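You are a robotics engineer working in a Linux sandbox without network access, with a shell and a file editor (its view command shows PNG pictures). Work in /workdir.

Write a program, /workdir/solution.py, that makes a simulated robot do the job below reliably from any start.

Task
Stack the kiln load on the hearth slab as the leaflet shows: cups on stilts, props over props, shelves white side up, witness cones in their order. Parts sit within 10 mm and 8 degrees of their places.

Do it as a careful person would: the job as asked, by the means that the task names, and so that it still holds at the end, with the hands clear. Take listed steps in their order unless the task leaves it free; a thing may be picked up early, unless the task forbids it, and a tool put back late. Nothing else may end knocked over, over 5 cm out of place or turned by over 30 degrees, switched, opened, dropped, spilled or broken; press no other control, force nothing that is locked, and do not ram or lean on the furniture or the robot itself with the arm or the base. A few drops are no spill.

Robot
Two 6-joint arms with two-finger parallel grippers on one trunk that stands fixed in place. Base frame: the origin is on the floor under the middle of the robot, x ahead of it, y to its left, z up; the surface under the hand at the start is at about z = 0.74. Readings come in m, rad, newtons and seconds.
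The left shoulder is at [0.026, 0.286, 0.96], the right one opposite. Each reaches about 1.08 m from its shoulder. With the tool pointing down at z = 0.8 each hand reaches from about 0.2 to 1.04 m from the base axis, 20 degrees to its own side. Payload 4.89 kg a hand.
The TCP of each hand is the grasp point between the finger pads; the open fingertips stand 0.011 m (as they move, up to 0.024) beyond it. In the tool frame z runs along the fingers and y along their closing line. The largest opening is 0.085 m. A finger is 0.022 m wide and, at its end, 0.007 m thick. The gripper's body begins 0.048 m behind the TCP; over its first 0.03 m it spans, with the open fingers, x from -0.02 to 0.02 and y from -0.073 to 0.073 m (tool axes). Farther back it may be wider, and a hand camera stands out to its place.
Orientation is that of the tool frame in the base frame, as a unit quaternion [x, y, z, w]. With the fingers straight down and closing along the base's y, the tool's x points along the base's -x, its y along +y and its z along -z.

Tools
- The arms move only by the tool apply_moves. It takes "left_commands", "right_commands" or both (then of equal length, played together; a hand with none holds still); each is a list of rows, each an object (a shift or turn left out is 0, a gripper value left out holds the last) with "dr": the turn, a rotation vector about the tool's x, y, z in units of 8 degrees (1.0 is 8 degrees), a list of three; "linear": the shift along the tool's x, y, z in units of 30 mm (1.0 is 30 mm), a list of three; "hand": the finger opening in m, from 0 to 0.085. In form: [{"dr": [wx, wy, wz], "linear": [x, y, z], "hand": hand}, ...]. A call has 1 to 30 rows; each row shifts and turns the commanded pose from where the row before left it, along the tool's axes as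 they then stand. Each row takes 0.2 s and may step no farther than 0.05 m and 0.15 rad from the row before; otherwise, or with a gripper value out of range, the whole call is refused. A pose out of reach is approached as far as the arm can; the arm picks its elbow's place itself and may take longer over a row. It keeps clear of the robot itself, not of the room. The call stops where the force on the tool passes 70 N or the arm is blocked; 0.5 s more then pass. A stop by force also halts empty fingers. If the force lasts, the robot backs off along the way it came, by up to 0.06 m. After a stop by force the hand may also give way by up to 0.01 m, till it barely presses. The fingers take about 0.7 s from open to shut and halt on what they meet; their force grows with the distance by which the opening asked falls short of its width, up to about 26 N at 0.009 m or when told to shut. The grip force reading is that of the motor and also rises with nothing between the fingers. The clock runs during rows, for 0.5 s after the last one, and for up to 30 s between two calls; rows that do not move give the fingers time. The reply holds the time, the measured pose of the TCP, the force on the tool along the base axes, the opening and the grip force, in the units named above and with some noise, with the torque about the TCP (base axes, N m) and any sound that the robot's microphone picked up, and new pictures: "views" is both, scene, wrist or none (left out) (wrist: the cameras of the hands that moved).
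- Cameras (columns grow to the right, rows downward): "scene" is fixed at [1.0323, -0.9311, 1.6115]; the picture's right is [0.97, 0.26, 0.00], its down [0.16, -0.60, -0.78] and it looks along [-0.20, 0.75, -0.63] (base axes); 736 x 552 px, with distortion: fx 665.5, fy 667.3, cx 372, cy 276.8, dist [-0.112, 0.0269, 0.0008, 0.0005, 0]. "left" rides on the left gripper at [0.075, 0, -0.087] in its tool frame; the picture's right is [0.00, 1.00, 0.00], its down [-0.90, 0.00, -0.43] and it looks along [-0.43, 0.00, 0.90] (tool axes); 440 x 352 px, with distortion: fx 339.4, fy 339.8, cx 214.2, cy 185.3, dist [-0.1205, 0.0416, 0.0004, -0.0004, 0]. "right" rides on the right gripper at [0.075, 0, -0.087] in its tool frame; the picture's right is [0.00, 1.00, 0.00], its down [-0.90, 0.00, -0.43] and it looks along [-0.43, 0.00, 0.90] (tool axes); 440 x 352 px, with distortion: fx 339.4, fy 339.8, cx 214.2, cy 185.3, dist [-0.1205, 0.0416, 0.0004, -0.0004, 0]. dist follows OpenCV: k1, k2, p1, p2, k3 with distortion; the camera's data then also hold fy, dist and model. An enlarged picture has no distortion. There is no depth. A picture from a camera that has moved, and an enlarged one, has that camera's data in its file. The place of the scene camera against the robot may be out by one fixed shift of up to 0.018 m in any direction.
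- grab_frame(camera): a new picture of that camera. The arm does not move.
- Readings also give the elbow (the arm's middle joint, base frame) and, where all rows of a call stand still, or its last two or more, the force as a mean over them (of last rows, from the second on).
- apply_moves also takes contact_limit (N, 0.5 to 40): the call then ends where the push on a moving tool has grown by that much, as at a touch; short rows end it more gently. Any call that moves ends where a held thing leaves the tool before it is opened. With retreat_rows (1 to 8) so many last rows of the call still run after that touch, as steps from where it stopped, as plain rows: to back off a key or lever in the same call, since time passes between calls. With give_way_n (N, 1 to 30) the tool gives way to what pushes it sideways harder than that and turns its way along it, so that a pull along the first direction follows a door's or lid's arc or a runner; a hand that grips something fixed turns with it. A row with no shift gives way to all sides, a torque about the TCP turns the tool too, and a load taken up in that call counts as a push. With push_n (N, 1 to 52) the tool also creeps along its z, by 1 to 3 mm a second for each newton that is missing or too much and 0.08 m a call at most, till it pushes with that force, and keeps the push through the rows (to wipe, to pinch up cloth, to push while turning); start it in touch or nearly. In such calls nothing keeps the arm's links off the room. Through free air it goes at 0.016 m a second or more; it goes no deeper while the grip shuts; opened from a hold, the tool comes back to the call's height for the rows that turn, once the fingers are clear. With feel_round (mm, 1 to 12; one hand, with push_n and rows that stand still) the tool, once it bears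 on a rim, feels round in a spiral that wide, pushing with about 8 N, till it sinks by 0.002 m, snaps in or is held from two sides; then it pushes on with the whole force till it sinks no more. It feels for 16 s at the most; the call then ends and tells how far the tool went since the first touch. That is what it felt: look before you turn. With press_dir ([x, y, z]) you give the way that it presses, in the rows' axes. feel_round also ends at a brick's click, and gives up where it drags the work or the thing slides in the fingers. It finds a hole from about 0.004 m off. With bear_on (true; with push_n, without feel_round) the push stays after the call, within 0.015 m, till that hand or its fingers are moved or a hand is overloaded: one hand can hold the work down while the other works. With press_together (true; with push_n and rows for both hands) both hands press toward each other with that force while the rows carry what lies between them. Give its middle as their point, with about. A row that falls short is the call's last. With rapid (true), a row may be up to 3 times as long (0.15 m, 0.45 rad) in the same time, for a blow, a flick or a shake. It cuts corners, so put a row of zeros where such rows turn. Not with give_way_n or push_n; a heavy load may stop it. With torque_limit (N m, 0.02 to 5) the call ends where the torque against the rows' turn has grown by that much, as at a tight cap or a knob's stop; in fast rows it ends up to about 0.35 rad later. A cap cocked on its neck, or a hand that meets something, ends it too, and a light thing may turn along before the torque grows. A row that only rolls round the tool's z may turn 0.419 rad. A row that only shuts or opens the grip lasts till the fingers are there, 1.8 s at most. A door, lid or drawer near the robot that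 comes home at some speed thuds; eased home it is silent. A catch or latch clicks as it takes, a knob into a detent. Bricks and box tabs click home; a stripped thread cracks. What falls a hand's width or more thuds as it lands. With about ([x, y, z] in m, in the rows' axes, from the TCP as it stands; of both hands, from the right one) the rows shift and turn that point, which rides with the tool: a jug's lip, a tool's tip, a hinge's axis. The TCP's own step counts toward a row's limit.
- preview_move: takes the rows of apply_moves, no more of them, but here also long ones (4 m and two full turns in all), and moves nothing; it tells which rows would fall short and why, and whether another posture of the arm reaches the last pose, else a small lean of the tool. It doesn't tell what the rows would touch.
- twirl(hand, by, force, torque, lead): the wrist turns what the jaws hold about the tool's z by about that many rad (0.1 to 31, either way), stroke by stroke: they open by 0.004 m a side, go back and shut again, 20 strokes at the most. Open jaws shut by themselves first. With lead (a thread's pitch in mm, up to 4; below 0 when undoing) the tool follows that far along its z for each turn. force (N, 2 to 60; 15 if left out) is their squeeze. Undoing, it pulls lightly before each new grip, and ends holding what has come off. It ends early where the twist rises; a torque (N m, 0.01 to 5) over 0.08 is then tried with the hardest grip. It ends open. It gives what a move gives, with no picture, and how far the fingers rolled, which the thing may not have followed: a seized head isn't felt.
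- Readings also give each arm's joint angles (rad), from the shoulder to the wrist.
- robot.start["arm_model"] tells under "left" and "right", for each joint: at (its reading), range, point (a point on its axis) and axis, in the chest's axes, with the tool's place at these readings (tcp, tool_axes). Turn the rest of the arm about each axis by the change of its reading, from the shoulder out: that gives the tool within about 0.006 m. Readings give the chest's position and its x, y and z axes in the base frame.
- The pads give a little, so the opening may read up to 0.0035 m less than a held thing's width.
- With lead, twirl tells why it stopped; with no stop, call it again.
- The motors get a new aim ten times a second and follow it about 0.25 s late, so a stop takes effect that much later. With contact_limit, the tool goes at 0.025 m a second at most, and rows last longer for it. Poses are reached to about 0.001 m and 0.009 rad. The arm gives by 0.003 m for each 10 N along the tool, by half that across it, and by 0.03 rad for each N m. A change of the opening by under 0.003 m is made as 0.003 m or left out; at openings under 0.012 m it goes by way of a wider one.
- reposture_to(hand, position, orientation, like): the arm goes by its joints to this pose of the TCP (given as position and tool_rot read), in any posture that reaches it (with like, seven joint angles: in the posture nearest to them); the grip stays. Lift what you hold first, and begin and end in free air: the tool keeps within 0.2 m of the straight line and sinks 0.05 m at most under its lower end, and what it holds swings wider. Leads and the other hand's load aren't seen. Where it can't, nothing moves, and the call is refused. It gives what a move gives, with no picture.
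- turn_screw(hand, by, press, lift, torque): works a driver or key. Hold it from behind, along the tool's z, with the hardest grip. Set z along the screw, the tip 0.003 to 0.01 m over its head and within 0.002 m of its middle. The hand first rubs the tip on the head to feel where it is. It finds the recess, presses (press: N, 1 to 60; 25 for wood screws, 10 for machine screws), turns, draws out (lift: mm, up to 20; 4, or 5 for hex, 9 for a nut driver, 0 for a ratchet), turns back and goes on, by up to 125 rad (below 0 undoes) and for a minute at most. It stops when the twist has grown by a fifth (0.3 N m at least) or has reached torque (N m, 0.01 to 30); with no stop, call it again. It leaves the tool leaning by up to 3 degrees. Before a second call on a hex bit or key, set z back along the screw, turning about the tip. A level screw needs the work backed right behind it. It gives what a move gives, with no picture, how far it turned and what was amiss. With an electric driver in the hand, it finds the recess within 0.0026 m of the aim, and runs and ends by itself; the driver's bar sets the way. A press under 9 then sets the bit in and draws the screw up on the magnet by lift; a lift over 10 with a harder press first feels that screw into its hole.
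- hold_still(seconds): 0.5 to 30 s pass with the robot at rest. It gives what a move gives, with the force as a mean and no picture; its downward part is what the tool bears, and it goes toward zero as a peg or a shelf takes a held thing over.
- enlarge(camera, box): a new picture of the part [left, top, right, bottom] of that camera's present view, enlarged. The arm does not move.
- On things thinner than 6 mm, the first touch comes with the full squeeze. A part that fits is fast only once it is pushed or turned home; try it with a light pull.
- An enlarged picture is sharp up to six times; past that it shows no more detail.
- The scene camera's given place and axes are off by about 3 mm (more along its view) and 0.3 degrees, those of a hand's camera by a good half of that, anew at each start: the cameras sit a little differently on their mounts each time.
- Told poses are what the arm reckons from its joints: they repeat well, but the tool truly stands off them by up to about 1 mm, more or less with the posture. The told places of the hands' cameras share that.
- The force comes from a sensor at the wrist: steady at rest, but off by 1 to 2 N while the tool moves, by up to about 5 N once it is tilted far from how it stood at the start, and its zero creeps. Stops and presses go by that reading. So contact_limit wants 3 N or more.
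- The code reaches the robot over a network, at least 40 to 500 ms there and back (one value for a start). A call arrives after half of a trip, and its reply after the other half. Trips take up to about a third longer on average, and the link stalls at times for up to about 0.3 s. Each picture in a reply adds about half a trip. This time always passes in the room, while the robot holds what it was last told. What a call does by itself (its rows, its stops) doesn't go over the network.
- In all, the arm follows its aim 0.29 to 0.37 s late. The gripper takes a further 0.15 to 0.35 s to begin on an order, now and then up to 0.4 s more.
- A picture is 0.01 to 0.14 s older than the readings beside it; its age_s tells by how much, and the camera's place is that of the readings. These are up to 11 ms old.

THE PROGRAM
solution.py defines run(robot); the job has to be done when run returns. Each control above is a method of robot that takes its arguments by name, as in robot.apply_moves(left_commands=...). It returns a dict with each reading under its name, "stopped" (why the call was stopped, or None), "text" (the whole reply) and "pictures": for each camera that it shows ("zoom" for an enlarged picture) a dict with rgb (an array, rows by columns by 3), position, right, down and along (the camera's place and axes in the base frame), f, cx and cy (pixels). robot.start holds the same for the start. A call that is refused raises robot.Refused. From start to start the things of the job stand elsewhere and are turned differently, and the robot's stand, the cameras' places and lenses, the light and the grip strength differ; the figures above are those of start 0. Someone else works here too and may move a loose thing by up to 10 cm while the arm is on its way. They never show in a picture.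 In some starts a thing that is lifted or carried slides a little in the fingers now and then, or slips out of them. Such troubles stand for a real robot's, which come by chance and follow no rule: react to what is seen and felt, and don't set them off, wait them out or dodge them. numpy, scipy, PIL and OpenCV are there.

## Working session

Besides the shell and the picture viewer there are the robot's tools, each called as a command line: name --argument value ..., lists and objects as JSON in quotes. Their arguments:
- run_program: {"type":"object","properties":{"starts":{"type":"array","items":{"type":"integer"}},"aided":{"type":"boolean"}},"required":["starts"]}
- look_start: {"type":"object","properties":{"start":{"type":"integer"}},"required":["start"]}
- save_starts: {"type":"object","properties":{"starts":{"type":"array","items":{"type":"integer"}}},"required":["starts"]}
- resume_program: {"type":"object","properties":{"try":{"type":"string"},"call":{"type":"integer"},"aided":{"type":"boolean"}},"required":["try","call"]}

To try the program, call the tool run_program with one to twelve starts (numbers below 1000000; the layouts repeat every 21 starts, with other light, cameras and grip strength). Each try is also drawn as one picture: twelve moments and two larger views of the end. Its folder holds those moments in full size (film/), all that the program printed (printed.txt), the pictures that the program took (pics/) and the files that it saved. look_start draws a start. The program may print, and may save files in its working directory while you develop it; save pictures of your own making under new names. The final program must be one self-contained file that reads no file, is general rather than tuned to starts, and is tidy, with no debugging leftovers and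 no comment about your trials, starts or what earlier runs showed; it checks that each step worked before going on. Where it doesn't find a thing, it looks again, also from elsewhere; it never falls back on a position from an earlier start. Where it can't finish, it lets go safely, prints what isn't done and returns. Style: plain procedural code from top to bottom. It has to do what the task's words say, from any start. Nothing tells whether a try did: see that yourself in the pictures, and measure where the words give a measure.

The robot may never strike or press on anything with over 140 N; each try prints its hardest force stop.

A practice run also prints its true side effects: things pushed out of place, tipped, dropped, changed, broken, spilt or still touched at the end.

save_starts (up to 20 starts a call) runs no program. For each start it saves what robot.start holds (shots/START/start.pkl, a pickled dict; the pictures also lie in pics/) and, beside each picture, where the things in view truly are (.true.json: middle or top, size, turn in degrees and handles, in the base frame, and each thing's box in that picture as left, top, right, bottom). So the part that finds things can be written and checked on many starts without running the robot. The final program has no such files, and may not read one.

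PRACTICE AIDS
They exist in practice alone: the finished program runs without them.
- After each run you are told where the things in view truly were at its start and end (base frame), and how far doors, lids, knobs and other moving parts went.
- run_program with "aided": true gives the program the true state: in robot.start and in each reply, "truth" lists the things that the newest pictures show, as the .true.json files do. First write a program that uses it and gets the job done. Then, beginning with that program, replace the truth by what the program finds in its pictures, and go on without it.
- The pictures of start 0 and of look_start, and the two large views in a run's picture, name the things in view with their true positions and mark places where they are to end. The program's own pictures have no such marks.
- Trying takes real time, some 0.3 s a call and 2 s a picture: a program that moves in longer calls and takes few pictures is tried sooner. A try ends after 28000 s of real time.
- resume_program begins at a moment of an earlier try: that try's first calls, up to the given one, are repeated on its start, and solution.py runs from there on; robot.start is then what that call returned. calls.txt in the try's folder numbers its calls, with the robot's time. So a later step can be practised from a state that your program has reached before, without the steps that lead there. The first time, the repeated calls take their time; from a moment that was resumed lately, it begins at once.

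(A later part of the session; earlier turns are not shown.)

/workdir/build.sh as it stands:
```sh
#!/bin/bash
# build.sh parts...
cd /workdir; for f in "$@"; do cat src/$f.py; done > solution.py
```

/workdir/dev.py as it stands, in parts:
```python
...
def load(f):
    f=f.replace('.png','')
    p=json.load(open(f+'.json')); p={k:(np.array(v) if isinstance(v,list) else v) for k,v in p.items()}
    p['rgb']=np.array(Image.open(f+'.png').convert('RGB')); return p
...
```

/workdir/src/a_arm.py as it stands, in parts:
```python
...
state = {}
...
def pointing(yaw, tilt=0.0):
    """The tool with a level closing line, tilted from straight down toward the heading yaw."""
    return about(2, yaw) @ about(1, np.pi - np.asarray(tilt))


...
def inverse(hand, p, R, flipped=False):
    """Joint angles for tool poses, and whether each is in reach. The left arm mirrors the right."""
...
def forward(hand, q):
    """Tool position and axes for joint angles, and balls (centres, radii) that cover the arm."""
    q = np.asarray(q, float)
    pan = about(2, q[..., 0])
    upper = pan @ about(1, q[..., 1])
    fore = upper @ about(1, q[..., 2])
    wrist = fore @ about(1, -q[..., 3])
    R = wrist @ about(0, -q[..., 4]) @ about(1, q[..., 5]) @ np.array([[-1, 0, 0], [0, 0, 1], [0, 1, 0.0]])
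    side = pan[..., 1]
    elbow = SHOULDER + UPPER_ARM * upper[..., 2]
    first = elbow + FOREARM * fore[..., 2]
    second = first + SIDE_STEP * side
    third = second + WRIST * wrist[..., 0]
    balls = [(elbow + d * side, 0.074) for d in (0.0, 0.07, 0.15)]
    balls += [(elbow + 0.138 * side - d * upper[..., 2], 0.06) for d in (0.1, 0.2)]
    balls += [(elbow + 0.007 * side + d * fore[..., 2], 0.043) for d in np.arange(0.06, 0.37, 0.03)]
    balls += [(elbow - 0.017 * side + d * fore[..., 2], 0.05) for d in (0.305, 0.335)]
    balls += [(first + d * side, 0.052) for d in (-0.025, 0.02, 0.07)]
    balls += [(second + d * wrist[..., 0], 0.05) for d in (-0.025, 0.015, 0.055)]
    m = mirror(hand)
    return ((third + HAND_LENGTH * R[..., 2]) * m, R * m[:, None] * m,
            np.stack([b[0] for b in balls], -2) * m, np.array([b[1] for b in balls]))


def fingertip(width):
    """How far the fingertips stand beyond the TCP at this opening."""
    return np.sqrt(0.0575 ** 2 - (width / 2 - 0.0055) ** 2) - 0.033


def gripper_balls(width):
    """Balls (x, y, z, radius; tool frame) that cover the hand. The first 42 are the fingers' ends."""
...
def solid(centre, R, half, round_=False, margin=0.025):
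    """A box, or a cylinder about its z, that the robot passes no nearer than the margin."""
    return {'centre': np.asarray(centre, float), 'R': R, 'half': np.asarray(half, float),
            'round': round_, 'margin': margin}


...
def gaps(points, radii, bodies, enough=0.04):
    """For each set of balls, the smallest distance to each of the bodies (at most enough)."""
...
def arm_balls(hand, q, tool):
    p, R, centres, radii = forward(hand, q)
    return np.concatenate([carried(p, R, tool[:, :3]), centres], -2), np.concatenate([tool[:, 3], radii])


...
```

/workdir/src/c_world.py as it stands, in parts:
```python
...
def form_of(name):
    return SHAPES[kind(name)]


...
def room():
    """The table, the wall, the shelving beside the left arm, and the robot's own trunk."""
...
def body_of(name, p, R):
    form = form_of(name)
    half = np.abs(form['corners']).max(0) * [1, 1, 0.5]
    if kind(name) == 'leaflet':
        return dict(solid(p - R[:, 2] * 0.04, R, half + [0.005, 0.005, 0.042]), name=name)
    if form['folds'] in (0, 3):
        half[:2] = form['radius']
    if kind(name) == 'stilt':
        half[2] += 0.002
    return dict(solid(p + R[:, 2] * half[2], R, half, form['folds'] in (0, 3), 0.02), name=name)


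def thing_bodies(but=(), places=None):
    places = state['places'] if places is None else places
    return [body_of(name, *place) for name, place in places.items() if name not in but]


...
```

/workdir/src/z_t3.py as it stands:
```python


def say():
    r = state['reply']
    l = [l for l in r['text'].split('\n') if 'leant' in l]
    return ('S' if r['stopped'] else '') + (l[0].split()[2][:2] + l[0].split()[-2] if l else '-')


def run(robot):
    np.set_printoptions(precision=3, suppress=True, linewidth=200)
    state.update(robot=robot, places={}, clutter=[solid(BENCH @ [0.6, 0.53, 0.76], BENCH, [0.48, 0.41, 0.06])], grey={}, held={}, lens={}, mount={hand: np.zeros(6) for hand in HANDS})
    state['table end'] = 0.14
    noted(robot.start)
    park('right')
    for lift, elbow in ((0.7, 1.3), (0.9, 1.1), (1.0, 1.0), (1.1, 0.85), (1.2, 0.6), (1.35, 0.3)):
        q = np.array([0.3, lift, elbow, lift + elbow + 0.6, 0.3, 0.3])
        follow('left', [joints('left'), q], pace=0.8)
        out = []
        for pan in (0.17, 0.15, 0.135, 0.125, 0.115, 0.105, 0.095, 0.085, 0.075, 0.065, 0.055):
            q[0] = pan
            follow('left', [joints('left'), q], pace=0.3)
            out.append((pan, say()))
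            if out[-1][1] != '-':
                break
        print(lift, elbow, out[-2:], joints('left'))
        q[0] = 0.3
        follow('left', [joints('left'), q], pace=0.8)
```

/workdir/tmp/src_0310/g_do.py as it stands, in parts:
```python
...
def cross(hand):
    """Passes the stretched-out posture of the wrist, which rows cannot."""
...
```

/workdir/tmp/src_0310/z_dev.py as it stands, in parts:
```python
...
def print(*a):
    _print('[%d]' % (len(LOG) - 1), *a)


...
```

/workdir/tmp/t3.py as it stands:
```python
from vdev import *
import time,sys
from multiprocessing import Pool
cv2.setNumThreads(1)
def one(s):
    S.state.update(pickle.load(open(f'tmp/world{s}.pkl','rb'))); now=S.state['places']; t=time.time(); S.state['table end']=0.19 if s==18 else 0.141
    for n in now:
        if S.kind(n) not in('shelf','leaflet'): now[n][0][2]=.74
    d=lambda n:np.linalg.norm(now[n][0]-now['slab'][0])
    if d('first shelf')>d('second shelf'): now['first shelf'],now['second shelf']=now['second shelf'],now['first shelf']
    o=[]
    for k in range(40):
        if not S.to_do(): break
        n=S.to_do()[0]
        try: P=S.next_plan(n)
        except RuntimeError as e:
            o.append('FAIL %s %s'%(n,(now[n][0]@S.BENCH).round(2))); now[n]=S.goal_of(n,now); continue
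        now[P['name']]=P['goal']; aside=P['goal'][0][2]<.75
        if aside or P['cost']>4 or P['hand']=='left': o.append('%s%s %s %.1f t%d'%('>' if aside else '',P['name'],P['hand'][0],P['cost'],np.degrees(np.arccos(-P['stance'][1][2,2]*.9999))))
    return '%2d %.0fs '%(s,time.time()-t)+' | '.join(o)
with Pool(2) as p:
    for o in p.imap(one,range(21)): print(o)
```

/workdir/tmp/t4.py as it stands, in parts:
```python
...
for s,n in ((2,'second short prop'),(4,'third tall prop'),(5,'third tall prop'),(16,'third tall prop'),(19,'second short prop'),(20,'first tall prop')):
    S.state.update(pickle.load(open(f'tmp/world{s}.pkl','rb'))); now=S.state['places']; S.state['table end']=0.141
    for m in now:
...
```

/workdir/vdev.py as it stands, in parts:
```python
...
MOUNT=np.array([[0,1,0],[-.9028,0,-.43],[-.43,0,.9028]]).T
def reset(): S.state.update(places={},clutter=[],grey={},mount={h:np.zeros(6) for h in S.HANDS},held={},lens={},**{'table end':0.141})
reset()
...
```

View /workdir/tmp/m.png

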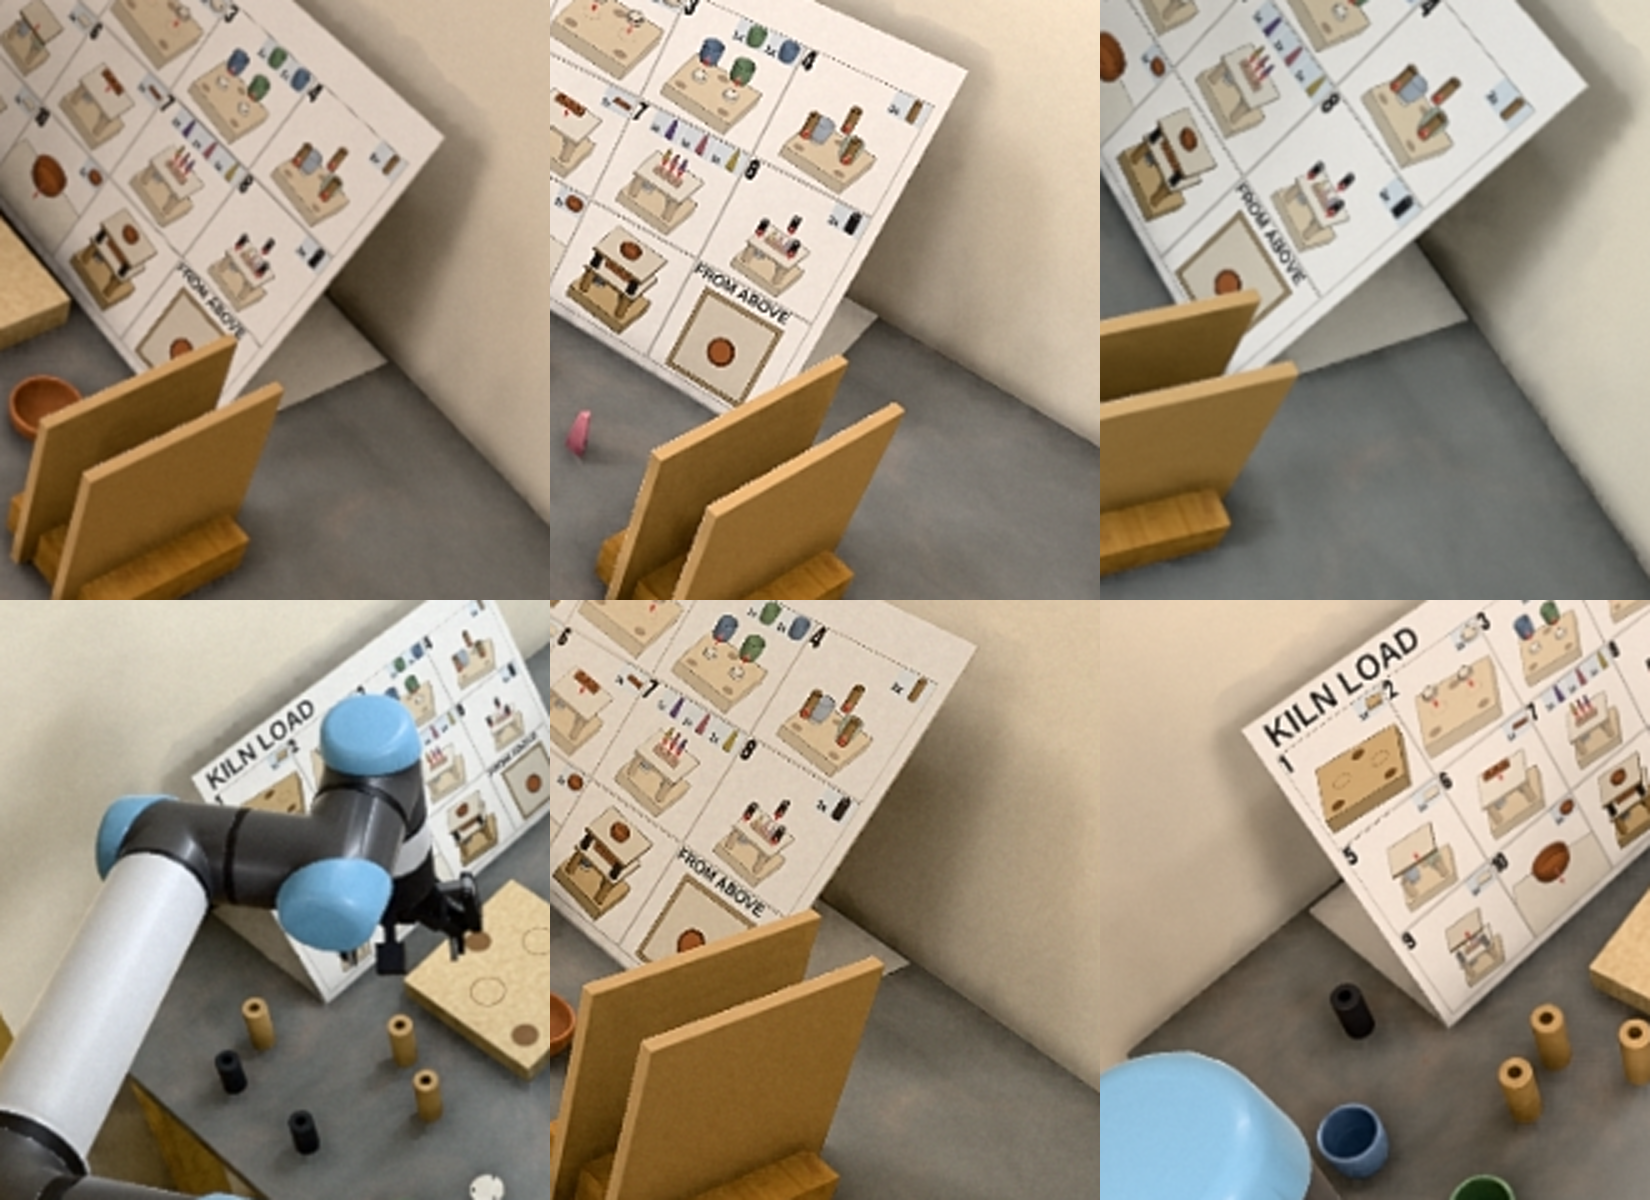

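```bash
cd /workdir; sed -i 's/for lift, elbow in ((0.7, 1.3), (0.9, 1.1), (1.0, 1.0), (1.1, 0.85), (1.2, 0.6), (1.35, 0.3)):/for lift, elbow in ((0.7, 0.9), (0.88, 0.7), (1.0, 0.55), (1.1, 0.42), (1.2, 0.3), (1.35, 0.2)):/; s/lift + elbow + 0.6, 0.3, 0.3/lift + elbow + 1.5, 0.3, 0.3/' src/z_t3.py; ./build.sh a_arm b_sight c_world d_find e_plan f_look z_t3; python3 - <<'E'
from vdev import *
S.state.update(pickle.load(open(f'tmp/world2.pkl','rb')))
for lift, elbow in ((0.7, 0.9), (0.88, 0.7), (1.0, 0.55), (1.1, 0.42), (1.2, 0.3), (1.35, 0.2)):
  for pan in (.3,0.05):
    q = np.array([pan, lift, elbow, lift + elbow+1.5, .3, 0.3]); p,R,c,r=S.forward('left',q); B=S.thing_bodies()+S.room()[:2]; g=S.gaps(*S.arm_balls('left',q,S.gripper_balls(.085)),B,.1); print(p@S.BENCH,g.min(),B[g.argmin()].get('name'))
E
```

```text
[0.5739 0.3635 1.3683] 0.1 slab
[0.5422 0.5678 1.3683] 0.1 slab
[0.6216 0.3887 1.3219] 0.1 slab
[0.5822 0.6039 1.3219] 0.06731790001638854 None
[0.6481 0.4027 1.2925] 0.1 slab
[0.6044 0.6241 1.2925] 0.04719613333090505 None
[0.6665 0.4124 1.2674] 0.1 slab
[0.6198 0.638  1.2674] 0.033297393822627495 None
[0.6814 0.4202 1.2364] 0.1 slab
[0.6323 0.6493 1.2364] 0.021974815192384083 None
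[0.6986 0.4293 1.1559] 0.07786696177875732 leaflet
[0.6467 0.6623 1.1559] -0.0025737474643462432 leaflet
```

```bash
cd /workdir; sed -i 's/(1.35, 0.2))/(1.29, 0.21))/' src/z_t3.py; ./build.sh a_arm b_sight c_world d_find e_plan f_look z_t3
```

```text
(no output)
```

run_program --starts '[2]'

```text
start 2: the program ran to its end; ended at 119 s after 67 calls; force stops 0; side effects: none; picture: runs/028_start2/film.png
truly, at the start (base frame, m): hearth slab middle [0.806, 0.028, 0.755], turned -45.0 degrees; tall kiln prop middle [0.622, 0.166, 0.772], turned 143.0 degrees; short kiln prop middle [0.526, 0.031, 0.765], turned 160.0 degrees; tall kiln prop middle [0.569, 0.065, 0.772], turned 151.0 degrees; short kiln prop middle [0.586, 0.006, 0.765], turned 112.0 degrees; tall kiln prop middle [0.745, 0.164, 0.772], turned -58.0 degrees; kiln stilt middle [0.707, -0.126, 0.746], turned -7.0 degrees; chalky espresso cup middle [0.661, 0.079, 0.761], turned -151.0 degrees; kiln stilt middle [0.616, 0.251, 0.746], turned 117.0 degrees; chalky espresso cup middle [0.552, 0.193, 0.761], turned 72.0 degrees; kiln shelf middle [1.043, -0.117, 0.826], turned 135.0 degrees; kiln shelf middle [1.08, -0.147, 0.826], turned 135.0 degrees; cone holder middle [0.644, -0.044, 0.746], turned -138.0 degrees; witness cone middle [0.882, -0.083, 0.76], turned -79.0 degrees; witness cone middle [0.962, -0.28, 0.76], turned 108.0 degrees; witness cone middle [0.768, -0.152, 0.76], turned 14.0 degrees
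truly, at the end (base frame, m): hearth slab middle [0.806, 0.028, 0.755], turned -45.0 degrees; tall kiln prop middle [0.622, 0.166, 0.772], turned 143.0 degrees; short kiln prop middle [0.526, 0.031, 0.765], turned 160.0 degrees; tall kiln prop middle [0.569, 0.065, 0.772], turned 151.0 degrees; short kiln prop middle [0.586, 0.006, 0.765], turned 112.0 degrees; tall kiln prop middle [0.745, 0.164, 0.772], turned -58.0 degrees; kiln stilt middle [0.707, -0.126, 0.746], turned -7.0 degrees; chalky espresso cup middle [0.661, 0.079, 0.761], turned -151.0 degrees; kiln stilt middle [0.616, 0.251, 0.746], turned 117.0 degrees; chalky espresso cup middle [0.552, 0.193, 0.761], turned 72.0 degrees; kiln shelf middle [1.043, -0.117, 0.826], turned 135.0 degrees; kiln shelf middle [1.08, -0.147, 0.826], turned 135.0 degrees; cone holder middle [0.644, -0.044, 0.746], turned -138.0 degrees; witness cone middle [0.882, -0.083, 0.76], turned -79.0 degrees; witness cone middle [0.962, -0.28, 0.76], turned 108.0 degrees; witness cone middle [0.768, -0.152, 0.76], turned 14.0 degrees
0.7 0.9 [(0.115, '-'), (0.105, 'fo38')] [0.11  0.702 0.899 3.105 0.304 0.311]
0.88 0.7 [(0.105, '-'), (0.095, 'fo5')] [0.096 0.876 0.705 3.07  0.302 0.29 ]
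1.0 0.55 [(0.085, '-'), (0.075, 'fo16')] [0.077 1.004 0.541 3.044 0.297 0.3  ]
1.1 0.42 [(0.075, '-'), (0.065, 'fo7')] [0.066 1.112 0.398 3.023 0.297 0.312]
1.2 0.3 [(0.065, '-'), (0.055, 'fo4')] [0.054 1.189 0.321 2.986 0.298 0.286]
1.29 0.21 [(0.065, '-'), (0.055, '-')] [0.056 1.292 0.208 3.    0.3   0.302]
```

```bash
cd /workdir; python3 - <<'E'
def sub(f,a,b):
    s=open('src/'+f+'.py').read(); assert s.count(a)==1,(f,a,s.count(a)); open('src/'+f+'.py','w').write(s.replace(a,b))
sub('a_arm','''    balls = [(elbow + d * side, 0.074) for d in (0.0, 0.07, 0.15)]
''','''    balls = [(elbow + d * side, 0.068) for d in (0.03, 0.09, 0.15)]
''')
sub('a_arm','''    balls += [(elbow + 0.007 * side + d * fore[..., 2], 0.043) for d in np.arange(0.06, 0.37, 0.03)]
''','''    balls += [(elbow + 0.007 * side + 0.03 * k * fore[..., 2], radius)
              for k, radius in enumerate([0.048, 0.057, 0.062, 0.061] + [0.043] * 9)]
''')
sub('c_world','''        return dict(solid(p - R[:, 2] * 0.04, R, half + [0.005, 0.005, 0.042]), name=name)
''','''        half += 0.002
''')
sub('c_world','''    return dict(solid(p + R[:, 2] * half[2], R, half, form['folds'] in (0, 3), 0.02), name=name)''',
'''    return dict(solid(p + R[:, 2] * half[2], R, half, form['folds'] in (0, 3), 0.02), name=name)''')
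E
./build.sh a_arm b_sight c_world d_find e_plan f_look; OMP_NUM_THREADS=1 python3 -c "exec(open('tmp/t3.py').read())"; python3 - < tmp/t4.py | grep -v "no ik"
```

```text
 0 11s first shelf r 5.0 t49
 1 11s 
 2 18s FAIL second short prop [0.24 0.85 0.74]
 3 9s 
 4 18s >second short prop r 0.0 t0 | third tall prop l 6.5 t75 | first shelf r 6.7 t30
 5 17s FAIL third tall prop [0.24 0.83 0.74] | pink cone r 6.8 t35
 6 16s >pink cone r 7.6 t55
 7 14s >pink cone r 3.1 t12
 8 31s >first short prop r 0.1 t0 | yellow cone r 4.1 t24
 9 10s 
10 10s 
11 10s 
12 10s 
13 10s 
14 15s >holder r 2.7 t12
15 13s >purple cone l 4.6 t0
16 16s FAIL third tall prop [0.29 0.82 0.74] | first shelf r 6.7 t30 | purple cone l 3.0 t12
17 10s 
18 10s second shelf r 10.5 t60
19 19s FAIL second short prop [0.33 0.86 0.74]
20 16s FAIL first tall prop [0.27 0.82 0.74]
2 second short prop [0.24  0.853 0.74 ] leaflet [0.527 0.79  0.874]
   left False tilt 65 head 63 x up [ 0.089  1.056  1.622  3.357  2.568 -2.336] {'shelving': [-1.0, 9.0, 24.0, -5.0, -8.0], 'leaflet': [-2.0, -8.0, -8.0, 1.0, -1.0]}
   left False tilt 65 head 63 x up [ 0.105  1.049  1.634  3.342  2.578 -2.312] {'shelving': [4.0, 14.0, 30.0, 0.0, -4.0], 'leaflet': [-1.0, -8.0, -9.0, -4.0, -3.0]}
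   left False tilt 65 head 53 x up [ 0.074  1.055  1.707  3.624  2.435 -2.564] {'table': [-4.0, 12.0, 29.0, 17.0, 30.0], 'shelving': [-7.0, 2.0, 17.0, -11.0, -16.0], 'leaflet': [11.0, -6.0, 6.0, 1.0, -5.0]}
   left True tilt 75 head 53 x up [ 0.097  0.95   1.416  0.323 -2.537  0.398] {'table': [-1.0, 7.0, 14.0, 20.0, 30.0], 'shelving': [-5.0, 10.0, 30.0, -6.0, -8.0], 'leaflet': [11.0, -9.0, 2.0, 2.0, -6.0]}
   left True tilt 65 head 63 x up [ 0.105  1.079  1.082 -0.322 -2.578  0.829] {'shelving': [10.0, 23.0, 30.0, 8.0, 6.0], 'leaflet': [-9.0, -8.0, -9.0, -5.0, -3.0]}
   left True tilt 65 head 63 x up [ 0.089  1.078  1.08  -0.305 -2.568  0.805] {'shelving': [4.0, 17.0, 30.0, 2.0, 0.0], 'leaflet': [-10.0, -9.0, -8.0, -2.0, -1.0]}
4 third tall prop [0.242 0.865 0.74 ] leaflet [0.599 0.801 0.874]
   left False tilt 75 head 75 x up [ 0.135  1.131  1.456  3.037  2.85  -2.038] {'table': [7.0, 20.0, 27.0, 28.0, 30.0], 'leaflet': [30.0, 24.0, 8.0, 30.0, 30.0]}
   left False tilt 75 head 75 x up [ 0.119  1.141  1.447  3.085  2.843 -2.087] {'table': [2.0, 20.0, 27.0, 23.0, 30.0], 'shelving': [19.0, 29.0, 30.0, 15.0, 10.0], 'leaflet': [30.0, 30.0, 9.0, 30.0, 30.0]}
   left False tilt 65 head 75 x up [ 0.112  1.014  1.518  2.848  2.681 -1.92 ] {'shelving': [4.0, 15.0, 30.0, 1.0, -1.0]}
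   left True tilt 75 head 65 x up [ 0.12   1.103  1.077 -0.098 -2.732  0.664] {}
   left True tilt 75 head 65 x up [ 0.104  1.099  1.08  -0.075 -2.719  0.638] {'shelving': [11.0, 26.0, 30.0, 8.0, 6.0]}
   left True tilt 65 head 65 x up [ 0.096  1.107  0.99  -0.419 -2.594  0.869] {'shelving': [9.0, 22.0, 30.0, 7.0, 4.0]}
5 third tall prop [0.236 0.827 0.74 ] leaflet [0.55  0.805 0.878]
   right False tilt 55 head 49 x down [ 0.73   1.583  0.253  2.792  1.462 -0.076] {}
   right False tilt 55 head 59 x up [0.688 1.591 0.232 2.753 1.287 2.936] {}
   right False tilt 55 head 59 x down [ 0.688  1.591  0.232  2.753  1.287 -0.206] {}
   left False tilt 65 head 69 x up [ 0.147  0.982  1.654  3.059  2.66  -2.041] {'shelving': [13.0, 25.0, 30.0, 10.0, 7.0], 'leaflet': [2.0, 6.0, 18.0, 4.0, 12.0]}
   left False tilt 65 head 69 x up [ 0.13   0.989  1.647  3.089  2.652 -2.074] {'shelving': [8.0, 19.0, 30.0, 4.0, 2.0], 'leaflet': [7.0, 6.0, 15.0, 6.0, 9.0]}
   left False tilt 65 head 59 x up [ 0.126  1.003  1.724  3.431  2.554 -2.366] {'shelving': [6.0, 17.0, 30.0, 3.0, -0.0]}
   left True tilt 75 head 59 x up [ 0.151  0.989  1.309  0.104 -2.682  0.572] {}
   left True tilt 75 head 59 x up [ 0.134  0.988  1.308  0.122 -2.668  0.55 ] {'shelving': [12.0, 27.0, 30.0, 9.0, 7.0]}
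   left True tilt 65 head 59 x up [ 0.126  0.988  1.226 -0.224 -2.554  0.776] {'shelving': [9.0, 23.0, 30.0, 7.0, 5.0]}
16 third tall prop [0.286 0.816 0.74 ] leaflet [0.544 0.8   0.877]
   right False tilt 55 head 34 x down [0.739 1.531 0.363 2.85  1.687 0.082] {'leaflet': [-1.0, 17.0, 30.0, 0.0, 9.0]}
   right False tilt 55 head 44 x down [ 0.695  1.493  0.446  2.898  1.508 -0.044] {'leaflet': [-7.0, 8.0, 19.0, -8.0, 0.0]}
   right False tilt 45 head 54 x up [0.661 1.505 0.296 2.566 1.371 2.937] {'leaflet': [-10.0, -4.0, 6.0, -9.0, -11.0]}
   left False tilt 65 head 44 x up [ 0.137  1.032  1.726  3.679  2.367 -2.644] {'table': [5.0, 19.0, 30.0, 26.0, 30.0], 'shelving': [12.0, 21.0, 30.0, 8.0, 5.0], 'leaflet': [-6.0, 9.0, 20.0, -8.0, 1.0]}
   left False tilt 55 head 44 x down [0.106 0.916 1.773 3.429 2.253 0.604] {'shelving': [-7.0, 4.0, 21.0, -8.0, -7.0], 'leaflet': [-7.0, 8.0, 19.0, -8.0, 0.0]}
   left False tilt 55 head 44 x up [ 0.106  0.916  1.773  3.429  2.253 -2.537] {'shelving': [-7.0, 4.0, 21.0, -8.0, -7.0], 'leaflet': [-7.0, 8.0, 19.0, -8.0, 0.0]}
   left True tilt 82 head 34 x up [ 0.112  0.847  1.694  0.787 -2.272  0.119] {'table': [-2.0, 2.0, 3.0, 19.0, 30.0], 'shelving': [-6.0, 8.0, 28.0, -5.0, -5.0], 'leaflet': [1.0, 15.0, 30.0, 1.0, 7.0]}
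   left True tilt 55 head 44 x down [ 0.106  0.902  1.272 -0.227 -2.253 -2.537] {'shelving': [-3.0, 7.0, 21.0, -3.0, -6.0], 'leaflet': [-7.0, 8.0, 19.0, -8.0, 0.0]}
   left True tilt 55 head 44 x up [ 0.106  0.902  1.272 -0.227 -2.253  0.604] {'shelving': [-3.0, 7.0, 21.0, -3.0, -6.0], 'leaflet': [-7.0, 8.0, 19.0, -8.0, 0.0]}
19 second short prop [0.326 0.856 0.74 ] leaflet [0.606 0.802 0.873]
   left False tilt 45 head 63 x down [0.099 0.957 1.427 2.738 2.288 1.058] {'shelving': [-4.0, 4.0, 14.0, -5.0, -8.0], 'leaflet': [-1.0, -10.0, -10.0, -2.0, -4.0]}
   left False tilt 45 head 63 x up [ 0.099  0.957  1.427  2.738  2.288 -2.084] {'shelving': [-4.0, 4.0, 14.0, -5.0, -8.0], 'leaflet': [-1.0, -10.0, -10.0, -2.0, -4.0]}
   left False tilt 55 head 53 x up [ 0.113  1.024  1.501  3.157  2.35  -2.378] {'shelving': [5.0, 13.0, 24.0, 2.0, -0.0], 'leaflet': [6.0, -7.0, 2.0, -4.0, -10.0]}
   left True tilt 65 head 43 x up [ 0.119  1.004  1.18  -0.009 -2.33   0.459] {'shelving': [9.0, 17.0, 30.0, 6.0, 4.0], 'leaflet': [2.0, 11.0, 23.0, 4.0, 7.0]}
   left True tilt 65 head 43 x up [ 0.106  1.013  1.159 -0.014 -2.32   0.448] {'shelving': [6.0, 13.0, 27.0, 3.0, -0.0], 'leaflet': [4.0, 7.0, 19.0, 2.0, 4.0]}
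   left True tilt 75 head 43 x up [ 0.125  1.009  1.272  0.317 -2.4    0.297] {'table': [-1.0, 7.0, 14.0, 20.0, 30.0], 'shelving': [11.0, 20.0, 30.0, 8.0, 5.0], 'leaflet': [4.0, 7.0, 18.0, 2.0, 3.0]}
20 first tall prop [0.267 0.815 0.74 ] leaflet [0.532 0.791 0.873]
   right False tilt 55 head 34 x down [0.761 1.543 0.339 2.835 1.705 0.095] {'leaflet': [5.0, 13.0, 30.0, 5.0, 7.0]}
   right False tilt 55 head 44 x down [ 0.717  1.499  0.433  2.892  1.526 -0.031] {'leaflet': [-9.0, 1.0, 21.0, -5.0, -1.0]}
   right False tilt 55 head 44 x down [ 0.717  1.561  0.301  2.821  1.527 -0.031] {'leaflet': [-9.0, -1.0, 21.0, -8.0, -5.0]}
   left False tilt 65 head 44 x up [ 0.117  1.019  1.777  3.73   2.351 -2.662] {'table': [4.0, 18.0, 30.0, 25.0, 30.0], 'shelving': [3.0, 13.0, 30.0, -1.0, -3.0], 'leaflet': [-7.0, 1.0, 21.0, -4.0, -0.0]}
   left False tilt 65 head 44 x up [ 0.102  1.025  1.759  3.727  2.339 -2.675] {'table': [3.0, 18.0, 30.0, 24.0, 30.0], 'shelving': [-1.0, 8.0, 24.0, -5.0, -9.0], 'leaflet': [-9.0, -0.0, 21.0, -7.0, -5.0]}
   left False tilt 65 head 54 x up [ 0.157  1.02   1.701  3.489  2.513 -2.446] {'shelving': [18.0, 29.0, 30.0, 15.0, 12.0], 'leaflet': [-10.0, -11.0, 9.0, -6.0, -10.0]}
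   left True tilt 65 head 44 x up [ 0.117  0.861  1.443  0.096 -2.351  0.48 ] {'shelving': [-2.0, 10.0, 29.0, -4.0, -4.0], 'leaflet': [-7.0, 1.0, 21.0, -4.0, -0.0]}
   left True tilt 82 head 44 x up [ 0.149  0.886  1.603  0.69  -2.479  0.181] {'table': [-2.0, 2.0, 3.0, 19.0, 30.0], 'shelving': [9.0, 24.0, 30.0, 7.0, 7.0], 'leaflet': [-8.0, 2.0, 22.0, -4.0, -3.0]}
   left True tilt 75 head 44 x up [ 0.14   0.87   1.538  0.425 -2.439  0.322] {'shelving': [5.0, 19.0, 30.0, 4.0, 4.0], 'leaflet': [-8.0, 2.0, 22.0, -4.0, -2.0]}
```

```bash
cd /workdir; cat > tmp/t5.py <<'E'
from vdev import *
from multiprocessing import Pool
np.set_printoptions(precision=3)
rng=np.random.default_rng(0)
def one(a):
    s,n=a; o=[]
    S.state.update(pickle.load(open(f'tmp/world{s}.pkl','rb'))); now=S.state['places']; S.state['table end']=0.19 if s==18 else 0.141
    if n is None: n=max([m for m in now if 'prop' in m],key=lambda m:np.linalg.norm(now[m][0]-S.SHOULDER))
    now[n][0][2]=.74; H=S.form_of(n)['height']
    o.append(f"{s} {n} {now[n][0]@S.BENCH}")
    bodies=S.room()[:3]+[b for b in S.thing_bodies() if b['name'] in('leaflet','slab')]
    names=['table','wall','shelving']+[b['name'] for b in bodies[-2:]]
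    for hand,flipped in (('right',False),('left',False),('left',True)):
      for aside in (0,0.008,0.016):
        for sign in (1,-1):
          if hand=='left' and sign==1: continue
          w=0.026+0.008+2*aside; tool=S.gripper_balls(w)
          lo=np.array([0.2,0.5,0.012,0.003]); hi=np.array([1.6,1.45,H-0.012,0.014])
          x=rng.uniform(lo,hi,(500,4))
          for r in (.15,.1,.06,.04,.02,.01,0):
            R=S.pointing(x[:,0]+np.pi*(sign<0),sign*x[:,1]); f=np.c_[np.cos(x[:,0]),np.sin(x[:,0]),0*x[:,0]]
            p=now[n][0]+f*x[:,3:4]+x[:,2:3]*S.UP-S.fingertip(0.026)*R[...,2]+aside*np.cross(S.UP,f)
            sh=[0*R[...,2],-0.02*R[...,2],-0.04*R[...,2],-0.07*R[...,2],0.01*S.UP+0*R[...,2]]
            q,ok=S.inverse(hand,np.stack([p+y for y in sh],-2),R[:,None],flipped); ok=ok.all(-1)
            g=np.full((len(x),len(bodies)),-1.)
            if ok.any(): g[ok]=S.gaps(*S.arm_balls(hand,q[ok],tool),bodies,0.03).min(1)
            sc=g.min(1); k=np.argsort(-sc)[:10]; best=(x[k[0]],g[k[0]],q[k[0],0])
            x=np.clip(np.repeat(x[k],15,0)+rng.normal(0,r,(150,4))*(hi-lo)*(np.arange(150)%15>0)[:,None],lo,hi)
          if best[1].min()>-.003: o.append('   %s %d aside %.0f %s head %.0f tilt %.0f h %.0f past %.0f'%(hand,flipped,aside*1000,'up' if sign<0 else 'down',*np.degrees(best[0][:2]),*best[0][2:]*1000)+' '+str({a:round(float(b)*1000) for a,b in zip(names,best[1]) if b<.02})+str(best[2].round(2)))
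    return '\n'.join(o)
with Pool(2) as p:
    for o in p.imap(one,[(2,None),(4,None),(5,None),(16,None),(19,None),(20,None),(17,None),(18,None)]): print(o)
E
OMP_NUM_THREADS=1 python3 -c "exec(open('tmp/t5.py').read())"
```

```text
2 second short prop [0.24  0.853 0.74 ]
4 third tall prop [0.242 0.865 0.74 ]
   left 0 aside 0 up head 73 tilt 74 h 53 past 4 {'table': 17, 'shelving': 17, 'leaflet': 18}[ 0.13  1.1   1.48  3.08  2.82 -2.09]
   left 0 aside 8 up head 75 tilt 75 h 50 past 9 {'table': 15, 'shelving': 15, 'leaflet': 17}[ 0.13  1.11  1.48  3.04  2.85 -2.03]
   left 0 aside 16 up head 76 tilt 75 h 47 past 5 {'table': 17, 'shelving': 16}[ 0.13  1.09  1.51  2.99  2.86 -1.97]
   left 1 aside 0 up head 68 tilt 70 h 41 past 3 {'shelving': 20, 'leaflet': 20}[ 0.12  1.17  0.93 -0.41 -2.71  0.88]
   left 1 aside 8 up head 69 tilt 74 h 50 past 3 {}[ 0.12  1.15  0.97 -0.31 -2.78  0.83]
   left 1 aside 16 up head 70 tilt 73 h 46 past 6 {'table': 20, 'shelving': 19, 'leaflet': 19}[ 0.12  1.16  0.97 -0.36 -2.77  0.88]
5 third tall prop [0.236 0.827 0.74 ]
   right 0 aside 0 down head 45 tilt 53 h 53 past 3 {}[ 0.75  1.57  0.22  2.72  1.54 -0.02]
   right 0 aside 0 up head 55 tilt 52 h 50 past 3 {}[0.71 1.57 0.22 2.68 1.37 2.98]
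   right 0 aside 8 down head 53 tilt 54 h 50 past 4 {}[ 0.73  1.57  0.24  2.74  1.41 -0.12]
   right 0 aside 8 up head 56 tilt 52 h 45 past 3 {}[0.71 1.57 0.23 2.69 1.36 2.98]
   right 0 aside 16 down head 51 tilt 53 h 45 past 3 {}[ 0.74  1.58  0.22  2.71  1.46 -0.09]
   right 0 aside 16 up head 59 tilt 53 h 44 past 3 {}[0.71 1.56 0.27 2.73 1.31 2.94]
   left 0 aside 0 up head 61 tilt 69 h 53 past 3 {'table': 14, 'shelving': 13, 'leaflet': 13}[ 0.14  1.03  1.69  3.46  2.64 -2.38]
   left 0 aside 8 up head 65 tilt 70 h 53 past 4 {'table': 15, 'shelving': 15, 'leaflet': 14}[ 0.15  1.03  1.68  3.39  2.69 -2.3 ]
   left 0 aside 16 up head 67 tilt 71 h 51 past 4 {'table': 17, 'shelving': 16, 'leaflet': 16}[ 0.15  1.03  1.68  3.32  2.73 -2.22]
   left 1 aside 0 up head 59 tilt 79 h 53 past 6 {'table': 15, 'shelving': 14, 'leaflet': 15}[ 0.15  0.96  1.37  0.27 -2.7   0.45]
   left 1 aside 8 up head 62 tilt 74 h 53 past 3 {'shelving': 18, 'leaflet': 17}[ 0.15  1.    1.26 -0.03 -2.71  0.67]
   left 1 aside 16 up head 66 tilt 70 h 51 past 3 {'shelving': 20, 'leaflet': 20}[ 0.15  1.04  1.17 -0.3  -2.69  0.88]
16 third tall prop [0.286 0.816 0.74 ]
   right 0 aside 0 down head 26 tilt 61 h 47 past 3 {'table': 11, 'leaflet': 9}[0.78 1.63 0.2  2.87 1.86 0.16]
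   right 0 aside 8 down head 27 tilt 61 h 53 past 3 {'table': 16, 'leaflet': 9}[0.78 1.63 0.2  2.88 1.84 0.15]
   right 0 aside 16 down head 30 tilt 61 h 53 past 3 {'table': 16, 'leaflet': 9}[0.78 1.63 0.21 2.89 1.8  0.13]
   left 0 aside 0 up head 38 tilt 67 h 53 past 3 {'table': 0, 'shelving': 0, 'leaflet': 0}[ 0.11  1.03  1.77  3.83  2.27 -2.77]
   left 0 aside 8 up head 40 tilt 67 h 53 past 4 {'table': -1, 'shelving': -1, 'leaflet': -1}[ 0.11  1.03  1.78  3.83  2.29 -2.76]
   left 0 aside 16 up head 41 tilt 68 h 53 past 6 {'table': -2, 'shelving': -2, 'leaflet': -3}[ 0.11  1.03  1.78  3.83  2.32 -2.75]
   left 1 aside 0 up head 37 tilt 81 h 53 past 3 {'table': 9, 'shelving': 1, 'leaflet': 1}[ 0.13  0.84  1.65  0.71 -2.34  0.15]
   left 1 aside 8 up head 39 tilt 80 h 48 past 3 {'table': 6, 'shelving': 0, 'leaflet': 0}[ 0.13  0.85  1.64  0.67 -2.36  0.17]
   left 1 aside 16 up head 40 tilt 83 h 51 past 3 {'table': 4, 'shelving': -1, 'leaflet': -1}[ 0.13  0.85  1.67  0.77 -2.38  0.13]
19 second short prop [0.326 0.856 0.74 ]
   left 0 aside 0 up head 41 tilt 62 h 26 past 8 {'table': 4, 'shelving': 4, 'leaflet': 4}[ 0.1   1.08  1.57  3.55  2.27 -2.67]
   left 0 aside 8 up head 44 tilt 63 h 32 past 3 {'table': 8, 'shelving': 7, 'leaflet': 7}[ 0.11  1.07  1.58  3.54  2.33 -2.63]
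   left 0 aside 16 up head 47 tilt 63 h 32 past 5 {'table': 9, 'shelving': 9, 'leaflet': 8}[ 0.12  1.08  1.57  3.5   2.38 -2.58]
   left 1 aside 0 up head 41 tilt 70 h 25 past 4 {'table': 6, 'shelving': 6, 'leaflet': 6}[ 0.12  0.99  1.27  0.19 -2.34  0.36]
   left 1 aside 8 up head 44 tilt 68 h 24 past 3 {'table': 10, 'shelving': 8, 'leaflet': 8}[ 0.12  1.    1.22  0.08 -2.36  0.43]
   left 1 aside 16 up head 46 tilt 70 h 32 past 3 {'table': 13, 'shelving': 11, 'leaflet': 10}[ 0.13  1.    1.23  0.1  -2.43  0.44]
20 first tall prop [0.267 0.815 0.74 ]
   right 0 aside 0 down head 27 tilt 61 h 53 past 3 {'table': 18, 'leaflet': 16}[0.8  1.62 0.2  2.86 1.86 0.17]
   right 0 aside 8 down head 30 tilt 60 h 51 past 4 {'table': 18, 'leaflet': 15}[0.79 1.62 0.2  2.85 1.81 0.14]
   right 0 aside 16 down head 31 tilt 59 h 45 past 3 {'table': 14, 'leaflet': 14}[0.79 1.62 0.2  2.85 1.78 0.13]
   left 0 aside 8 up head 45 tilt 67 h 50 past 3 {'table': 0, 'shelving': 1, 'leaflet': -1}[ 0.12  1.02  1.78  3.78  2.38 -2.69]
   left 0 aside 16 up head 47 tilt 67 h 53 past 4 {'table': 4, 'shelving': 0, 'leaflet': 0}[ 0.12  1.01  1.79  3.77  2.4  -2.66]
   left 1 aside 0 up head 40 tilt 83 h 47 past 3 {'table': -1, 'shelving': 0, 'leaflet': -1}[ 0.13  0.86  1.68  0.78 -2.39  0.13]
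   left 1 aside 8 up head 43 tilt 81 h 44 past 4 {'table': 1, 'shelving': 0, 'leaflet': 0}[ 0.13  0.86  1.65  0.7  -2.43  0.18]
   left 1 aside 16 up head 45 tilt 77 h 41 past 3 {'table': 6, 'shelving': 1, 'leaflet': 1}[ 0.13  0.86  1.6   0.53 -2.46  0.28]
17 third tall prop [0.298 0.803 0.74 ]
   right 0 aside 0 down head 17 tilt 59 h 52 past 3 {'leaflet': 20}[0.8  1.61 0.21 2.78 1.99 0.28]
   right 0 aside 0 up head 17 tilt 59 h 52 past 3 {'leaflet': 20}[ 0.8   1.61  0.21  2.79  2.   -2.87]
   right 0 aside 8 down head 20 tilt 58 h 53 past 3 {'leaflet': 19}[0.8  1.6  0.22 2.78 1.95 0.25]
   right 0 aside 8 up head 20 tilt 60 h 52 past 3 {'leaflet': 20}[ 0.8   1.62  0.2   2.82  1.96 -2.9 ]
   right 0 aside 16 down head 22 tilt 57 h 49 past 3 {'leaflet': 19}[0.8  1.61 0.2  2.77 1.92 0.24]
   right 0 aside 16 up head 22 tilt 60 h 48 past 3 {'leaflet': 20}[ 0.8   1.62  0.21  2.83  1.92 -2.92]
   left 0 aside 0 up head 36 tilt 66 h 53 past 3 {'table': 6, 'shelving': 4, 'leaflet': 4}[ 0.13  1.01  1.78  3.81  2.24 -2.77]
   left 0 aside 8 up head 38 tilt 66 h 53 past 4 {'table': 4, 'shelving': 4, 'leaflet': 3}[ 0.13  1.01  1.78  3.81  2.28 -2.76]
   left 0 aside 16 up head 40 tilt 66 h 53 past 3 {'table': 6, 'shelving': 6, 'leaflet': 5}[ 0.13  1.01  1.79  3.79  2.31 -2.72]
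   left 1 aside 0 up head 34 tilt 77 h 53 past 3 {'table': 18, 'shelving': 4, 'leaflet': 4}[ 0.14  0.82  1.63  0.58 -2.29  0.2 ]
   left 1 aside 8 up head 37 tilt 73 h 53 past 3 {'shelving': 4, 'leaflet': 4}[ 0.14  0.82  1.57  0.4  -2.31  0.29]
   left 1 aside 16 up head 38 tilt 77 h 53 past 3 {'table': 18, 'shelving': 5, 'leaflet': 5}[ 0.14  0.82  1.62  0.56 -2.35  0.23]
18 second short prop [0.341 0.796 0.74 ]
   right 0 aside 0 down head 12 tilt 52 h 38 past 3 {}[0.76 1.59 0.2  2.61 2.   0.37]
   right 0 aside 0 up head 12 tilt 58 h 34 past 3 {}[ 0.77  1.62  0.21  2.76  2.03 -2.82]
   right 0 aside 8 down head 15 tilt 52 h 33 past 4 {}[0.76 1.59 0.2  2.63 1.95 0.32]
   right 0 aside 8 up head 14 tilt 57 h 34 past 3 {}[ 0.77  1.62  0.21  2.76  2.   -2.84]
   right 0 aside 16 down head 17 tilt 52 h 37 past 3 {}[0.76 1.59 0.2  2.64 1.93 0.3 ]
   right 0 aside 16 up head 17 tilt 57 h 31 past 3 {}[ 0.76  1.63  0.21  2.77  1.96 -2.87]
   left 0 aside 0 up head 41 tilt 65 h 36 past 3 {'table': 0, 'shelving': 0, 'leaflet': 0}[ 0.21  1.07  1.62  3.6   2.38 -2.63]
   left 0 aside 8 up head 43 tilt 65 h 37 past 6 {'table': 2, 'shelving': -2, 'leaflet': -2}[ 0.2   1.07  1.62  3.59  2.4  -2.61]
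   left 0 aside 16 up head 46 tilt 63 h 37 past 7 {'table': 17, 'shelving': -3, 'leaflet': -3}[ 0.2   1.04  1.64  3.49  2.42 -2.53]
   left 1 aside 0 up head 38 tilt 74 h 33 past 3 {'table': 4, 'shelving': 2, 'leaflet': 2}[ 0.21  0.94  1.4   0.36 -2.4   0.31]
   left 1 aside 8 up head 39 tilt 75 h 38 past 3 {'table': 7, 'shelving': 2, 'leaflet': 2}[ 0.21  0.94  1.41  0.37 -2.43  0.31]
   left 1 aside 16 up head 42 tilt 74 h 38 past 3 {'table': 9, 'shelving': 2, 'leaflet': 3}[ 0.21  0.94  1.38  0.32 -2.46  0.35]
```

```bash
cd /workdir; python3 - <<'E'
s=open('tmp/t5.py').read()
s=s.replace("0.012,0.003]); hi=np.array([1.6,1.45,H-0.012,0.014])","0.012,0.003,-.35,-.3]); hi=np.array([1.6,1.45,H-0.012,0.014,.35,.5])").replace("(500,4)","(800,6)").replace("(150,4)","(150,6)")
s=s.replace("sh=[0*R[...,2],-0.02*R[...,2],-0.04*R[...,2],-0.07*R[...,2],0.01*S.UP+0*R[...,2]]","D=-S.pointing(x[:,0]+x[:,4],x[:,1]-x[:,5])[...,2]; sh=[d*D for d in (0,.012,.025,.04,.055,.07)]+[d*D+.006*S.UP for d in (0,.025)]")
s=s.replace("0.026+0.008+","0.026+0.011+").replace("*best[0][2:]*1000)+","*best[0][2:4]*1000)+str(np.degrees(best[0][4:]).round())+").replace("[(2,None),(4,None),(5,None),(16,None),(19,None),(20,None),(17,None),(18,None)]","[(2,None),(19,None),(16,None),(4,None)]").replace("(0,0.008,0.016)","(0,0.012,0.02)").replace("(.15,.1,.06,.04,.02,.01,0)","(.2,.15,.1,.1,.06,.06,.04,.02,.01,0)")
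open('tmp/t5.py','w').write(s)
E
OMP_NUM_THREADS=1 python3 -c "exec(open('tmp/t5.py').read())"
```

```text
2 second short prop [0.24  0.853 0.74 ]
   left 0 aside 20 up head 62 tilt 68 h 33 past 7[-19.   9.] {'table': -2, 'shelving': -1, 'leaflet': -2}[ 0.09  1.06  1.68  3.5   2.59 -2.41]
   left 1 aside 0 up head 56 tilt 74 h 26 past 9[-20.  -3.] {'table': -2, 'shelving': -2, 'leaflet': -2}[ 0.1   0.99  1.34  0.22 -2.58  0.47]
   left 1 aside 12 up head 57 tilt 75 h 31 past 4[-19.  12.] {'table': -1, 'shelving': -1, 'leaflet': -1}[ 0.1   0.98  1.36  0.25 -2.62  0.47]
   left 1 aside 20 up head 60 tilt 75 h 34 past 7[-20. -11.] {'table': 3, 'shelving': 1, 'leaflet': 1}[ 0.1   0.99  1.33  0.17 -2.66  0.52]
19 second short prop [0.326 0.856 0.74 ]
   left 0 aside 0 up head 41 tilt 63 h 34 past 4[20. -1.] {'table': 7, 'shelving': 5, 'leaflet': 5}[ 0.1   1.07  1.58  3.57  2.28 -2.68]
   left 0 aside 12 up head 46 tilt 64 h 38 past 3[-20.   3.] {'table': 8, 'shelving': 9, 'leaflet': 8}[ 0.12  1.07  1.57  3.54  2.36 -2.62]
   left 0 aside 20 up head 48 tilt 64 h 37 past 3[-20.  16.] {'table': 11, 'shelving': 10, 'leaflet': 10}[ 0.12  1.07  1.57  3.5   2.4  -2.57]
   left 1 aside 0 up head 40 tilt 74 h 34 past 3[-5. -7.] {'table': 7, 'shelving': 7, 'leaflet': 6}[ 0.13  0.97  1.32  0.31 -2.36  0.3 ]
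   left 1 aside 12 up head 45 tilt 70 h 30 past 4[-12. -16.] {'table': 11, 'shelving': 9, 'leaflet': 9}[ 0.13  1.    1.24  0.14 -2.4   0.41]
   left 1 aside 20 up head 47 tilt 71 h 33 past 5[-11. -10.] {'table': 12, 'shelving': 11, 'leaflet': 11}[ 0.13  1.01  1.23  0.12 -2.45  0.44]
16 third tall prop [0.286 0.816 0.74 ]
   right 0 aside 0 down head 25 tilt 60 h 53 past 3[ 4. 19.] {'table': 19, 'leaflet': 9}[0.78 1.62 0.2  2.85 1.87 0.18]
   right 0 aside 12 down head 28 tilt 62 h 53 past 3[14.  4.] {'table': 16, 'leaflet': 8}[0.78 1.63 0.2  2.89 1.82 0.14]
   right 0 aside 20 down head 31 tilt 63 h 53 past 3[ 13. -17.] {'table': 13, 'leaflet': 10}[0.78 1.64 0.2  2.92 1.79 0.12]
   left 0 aside 0 up head 38 tilt 66 h 50 past 3[-1. 27.] {'table': 0, 'shelving': -1, 'leaflet': -1}[ 0.11  1.02  1.78  3.82  2.26 -2.77]
   left 1 aside 0 up head 37 tilt 83 h 52 past 3[-15.  -7.] {'table': 4, 'shelving': 0, 'leaflet': 0}[ 0.13  0.85  1.67  0.78 -2.34  0.12]
   left 1 aside 12 up head 39 tilt 83 h 48 past 3[ 9. -6.] {'table': 1, 'shelving': -1, 'leaflet': -1}[ 0.13  0.85  1.68  0.79 -2.36  0.12]
   left 1 aside 20 up head 40 tilt 83 h 50 past 4[-7. 18.] {'table': 3, 'shelving': -2, 'leaflet': -2}[ 0.12  0.85  1.68  0.78 -2.39  0.13]
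4 third tall prop [0.242 0.865 0.74 ]
   left 0 aside 0 up head 76 tilt 75 h 50 past 5[-7. 24.] {'table': 20, 'shelving': 19}[ 0.13  1.11  1.46  2.98  2.85 -2.  ]
   left 0 aside 12 up head 76 tilt 75 h 50 past 3[-20.  26.] {'table': 19, 'shelving': 18}[ 0.13  1.1   1.5   3.    2.86 -1.99]
   left 0 aside 20 up head 76 tilt 75 h 47 past 4[-18. -13.] {'table': 17, 'shelving': 16}[ 0.13  1.09  1.52  3.02  2.86 -1.99]
   left 1 aside 0 up head 69 tilt 74 h 52 past 3[-2. 17.] {}[ 0.12  1.16  0.93 -0.34 -2.77  0.83]
   left 1 aside 12 up head 71 tilt 75 h 53 past 4[-19.   3.] {}[ 0.12  1.17  0.94 -0.37 -2.8   0.88]
   left 1 aside 20 up head 72 tilt 75 h 53 past 5[-13.   5.] {}[ 0.12  1.17  0.94 -0.4  -2.81  0.92]
```

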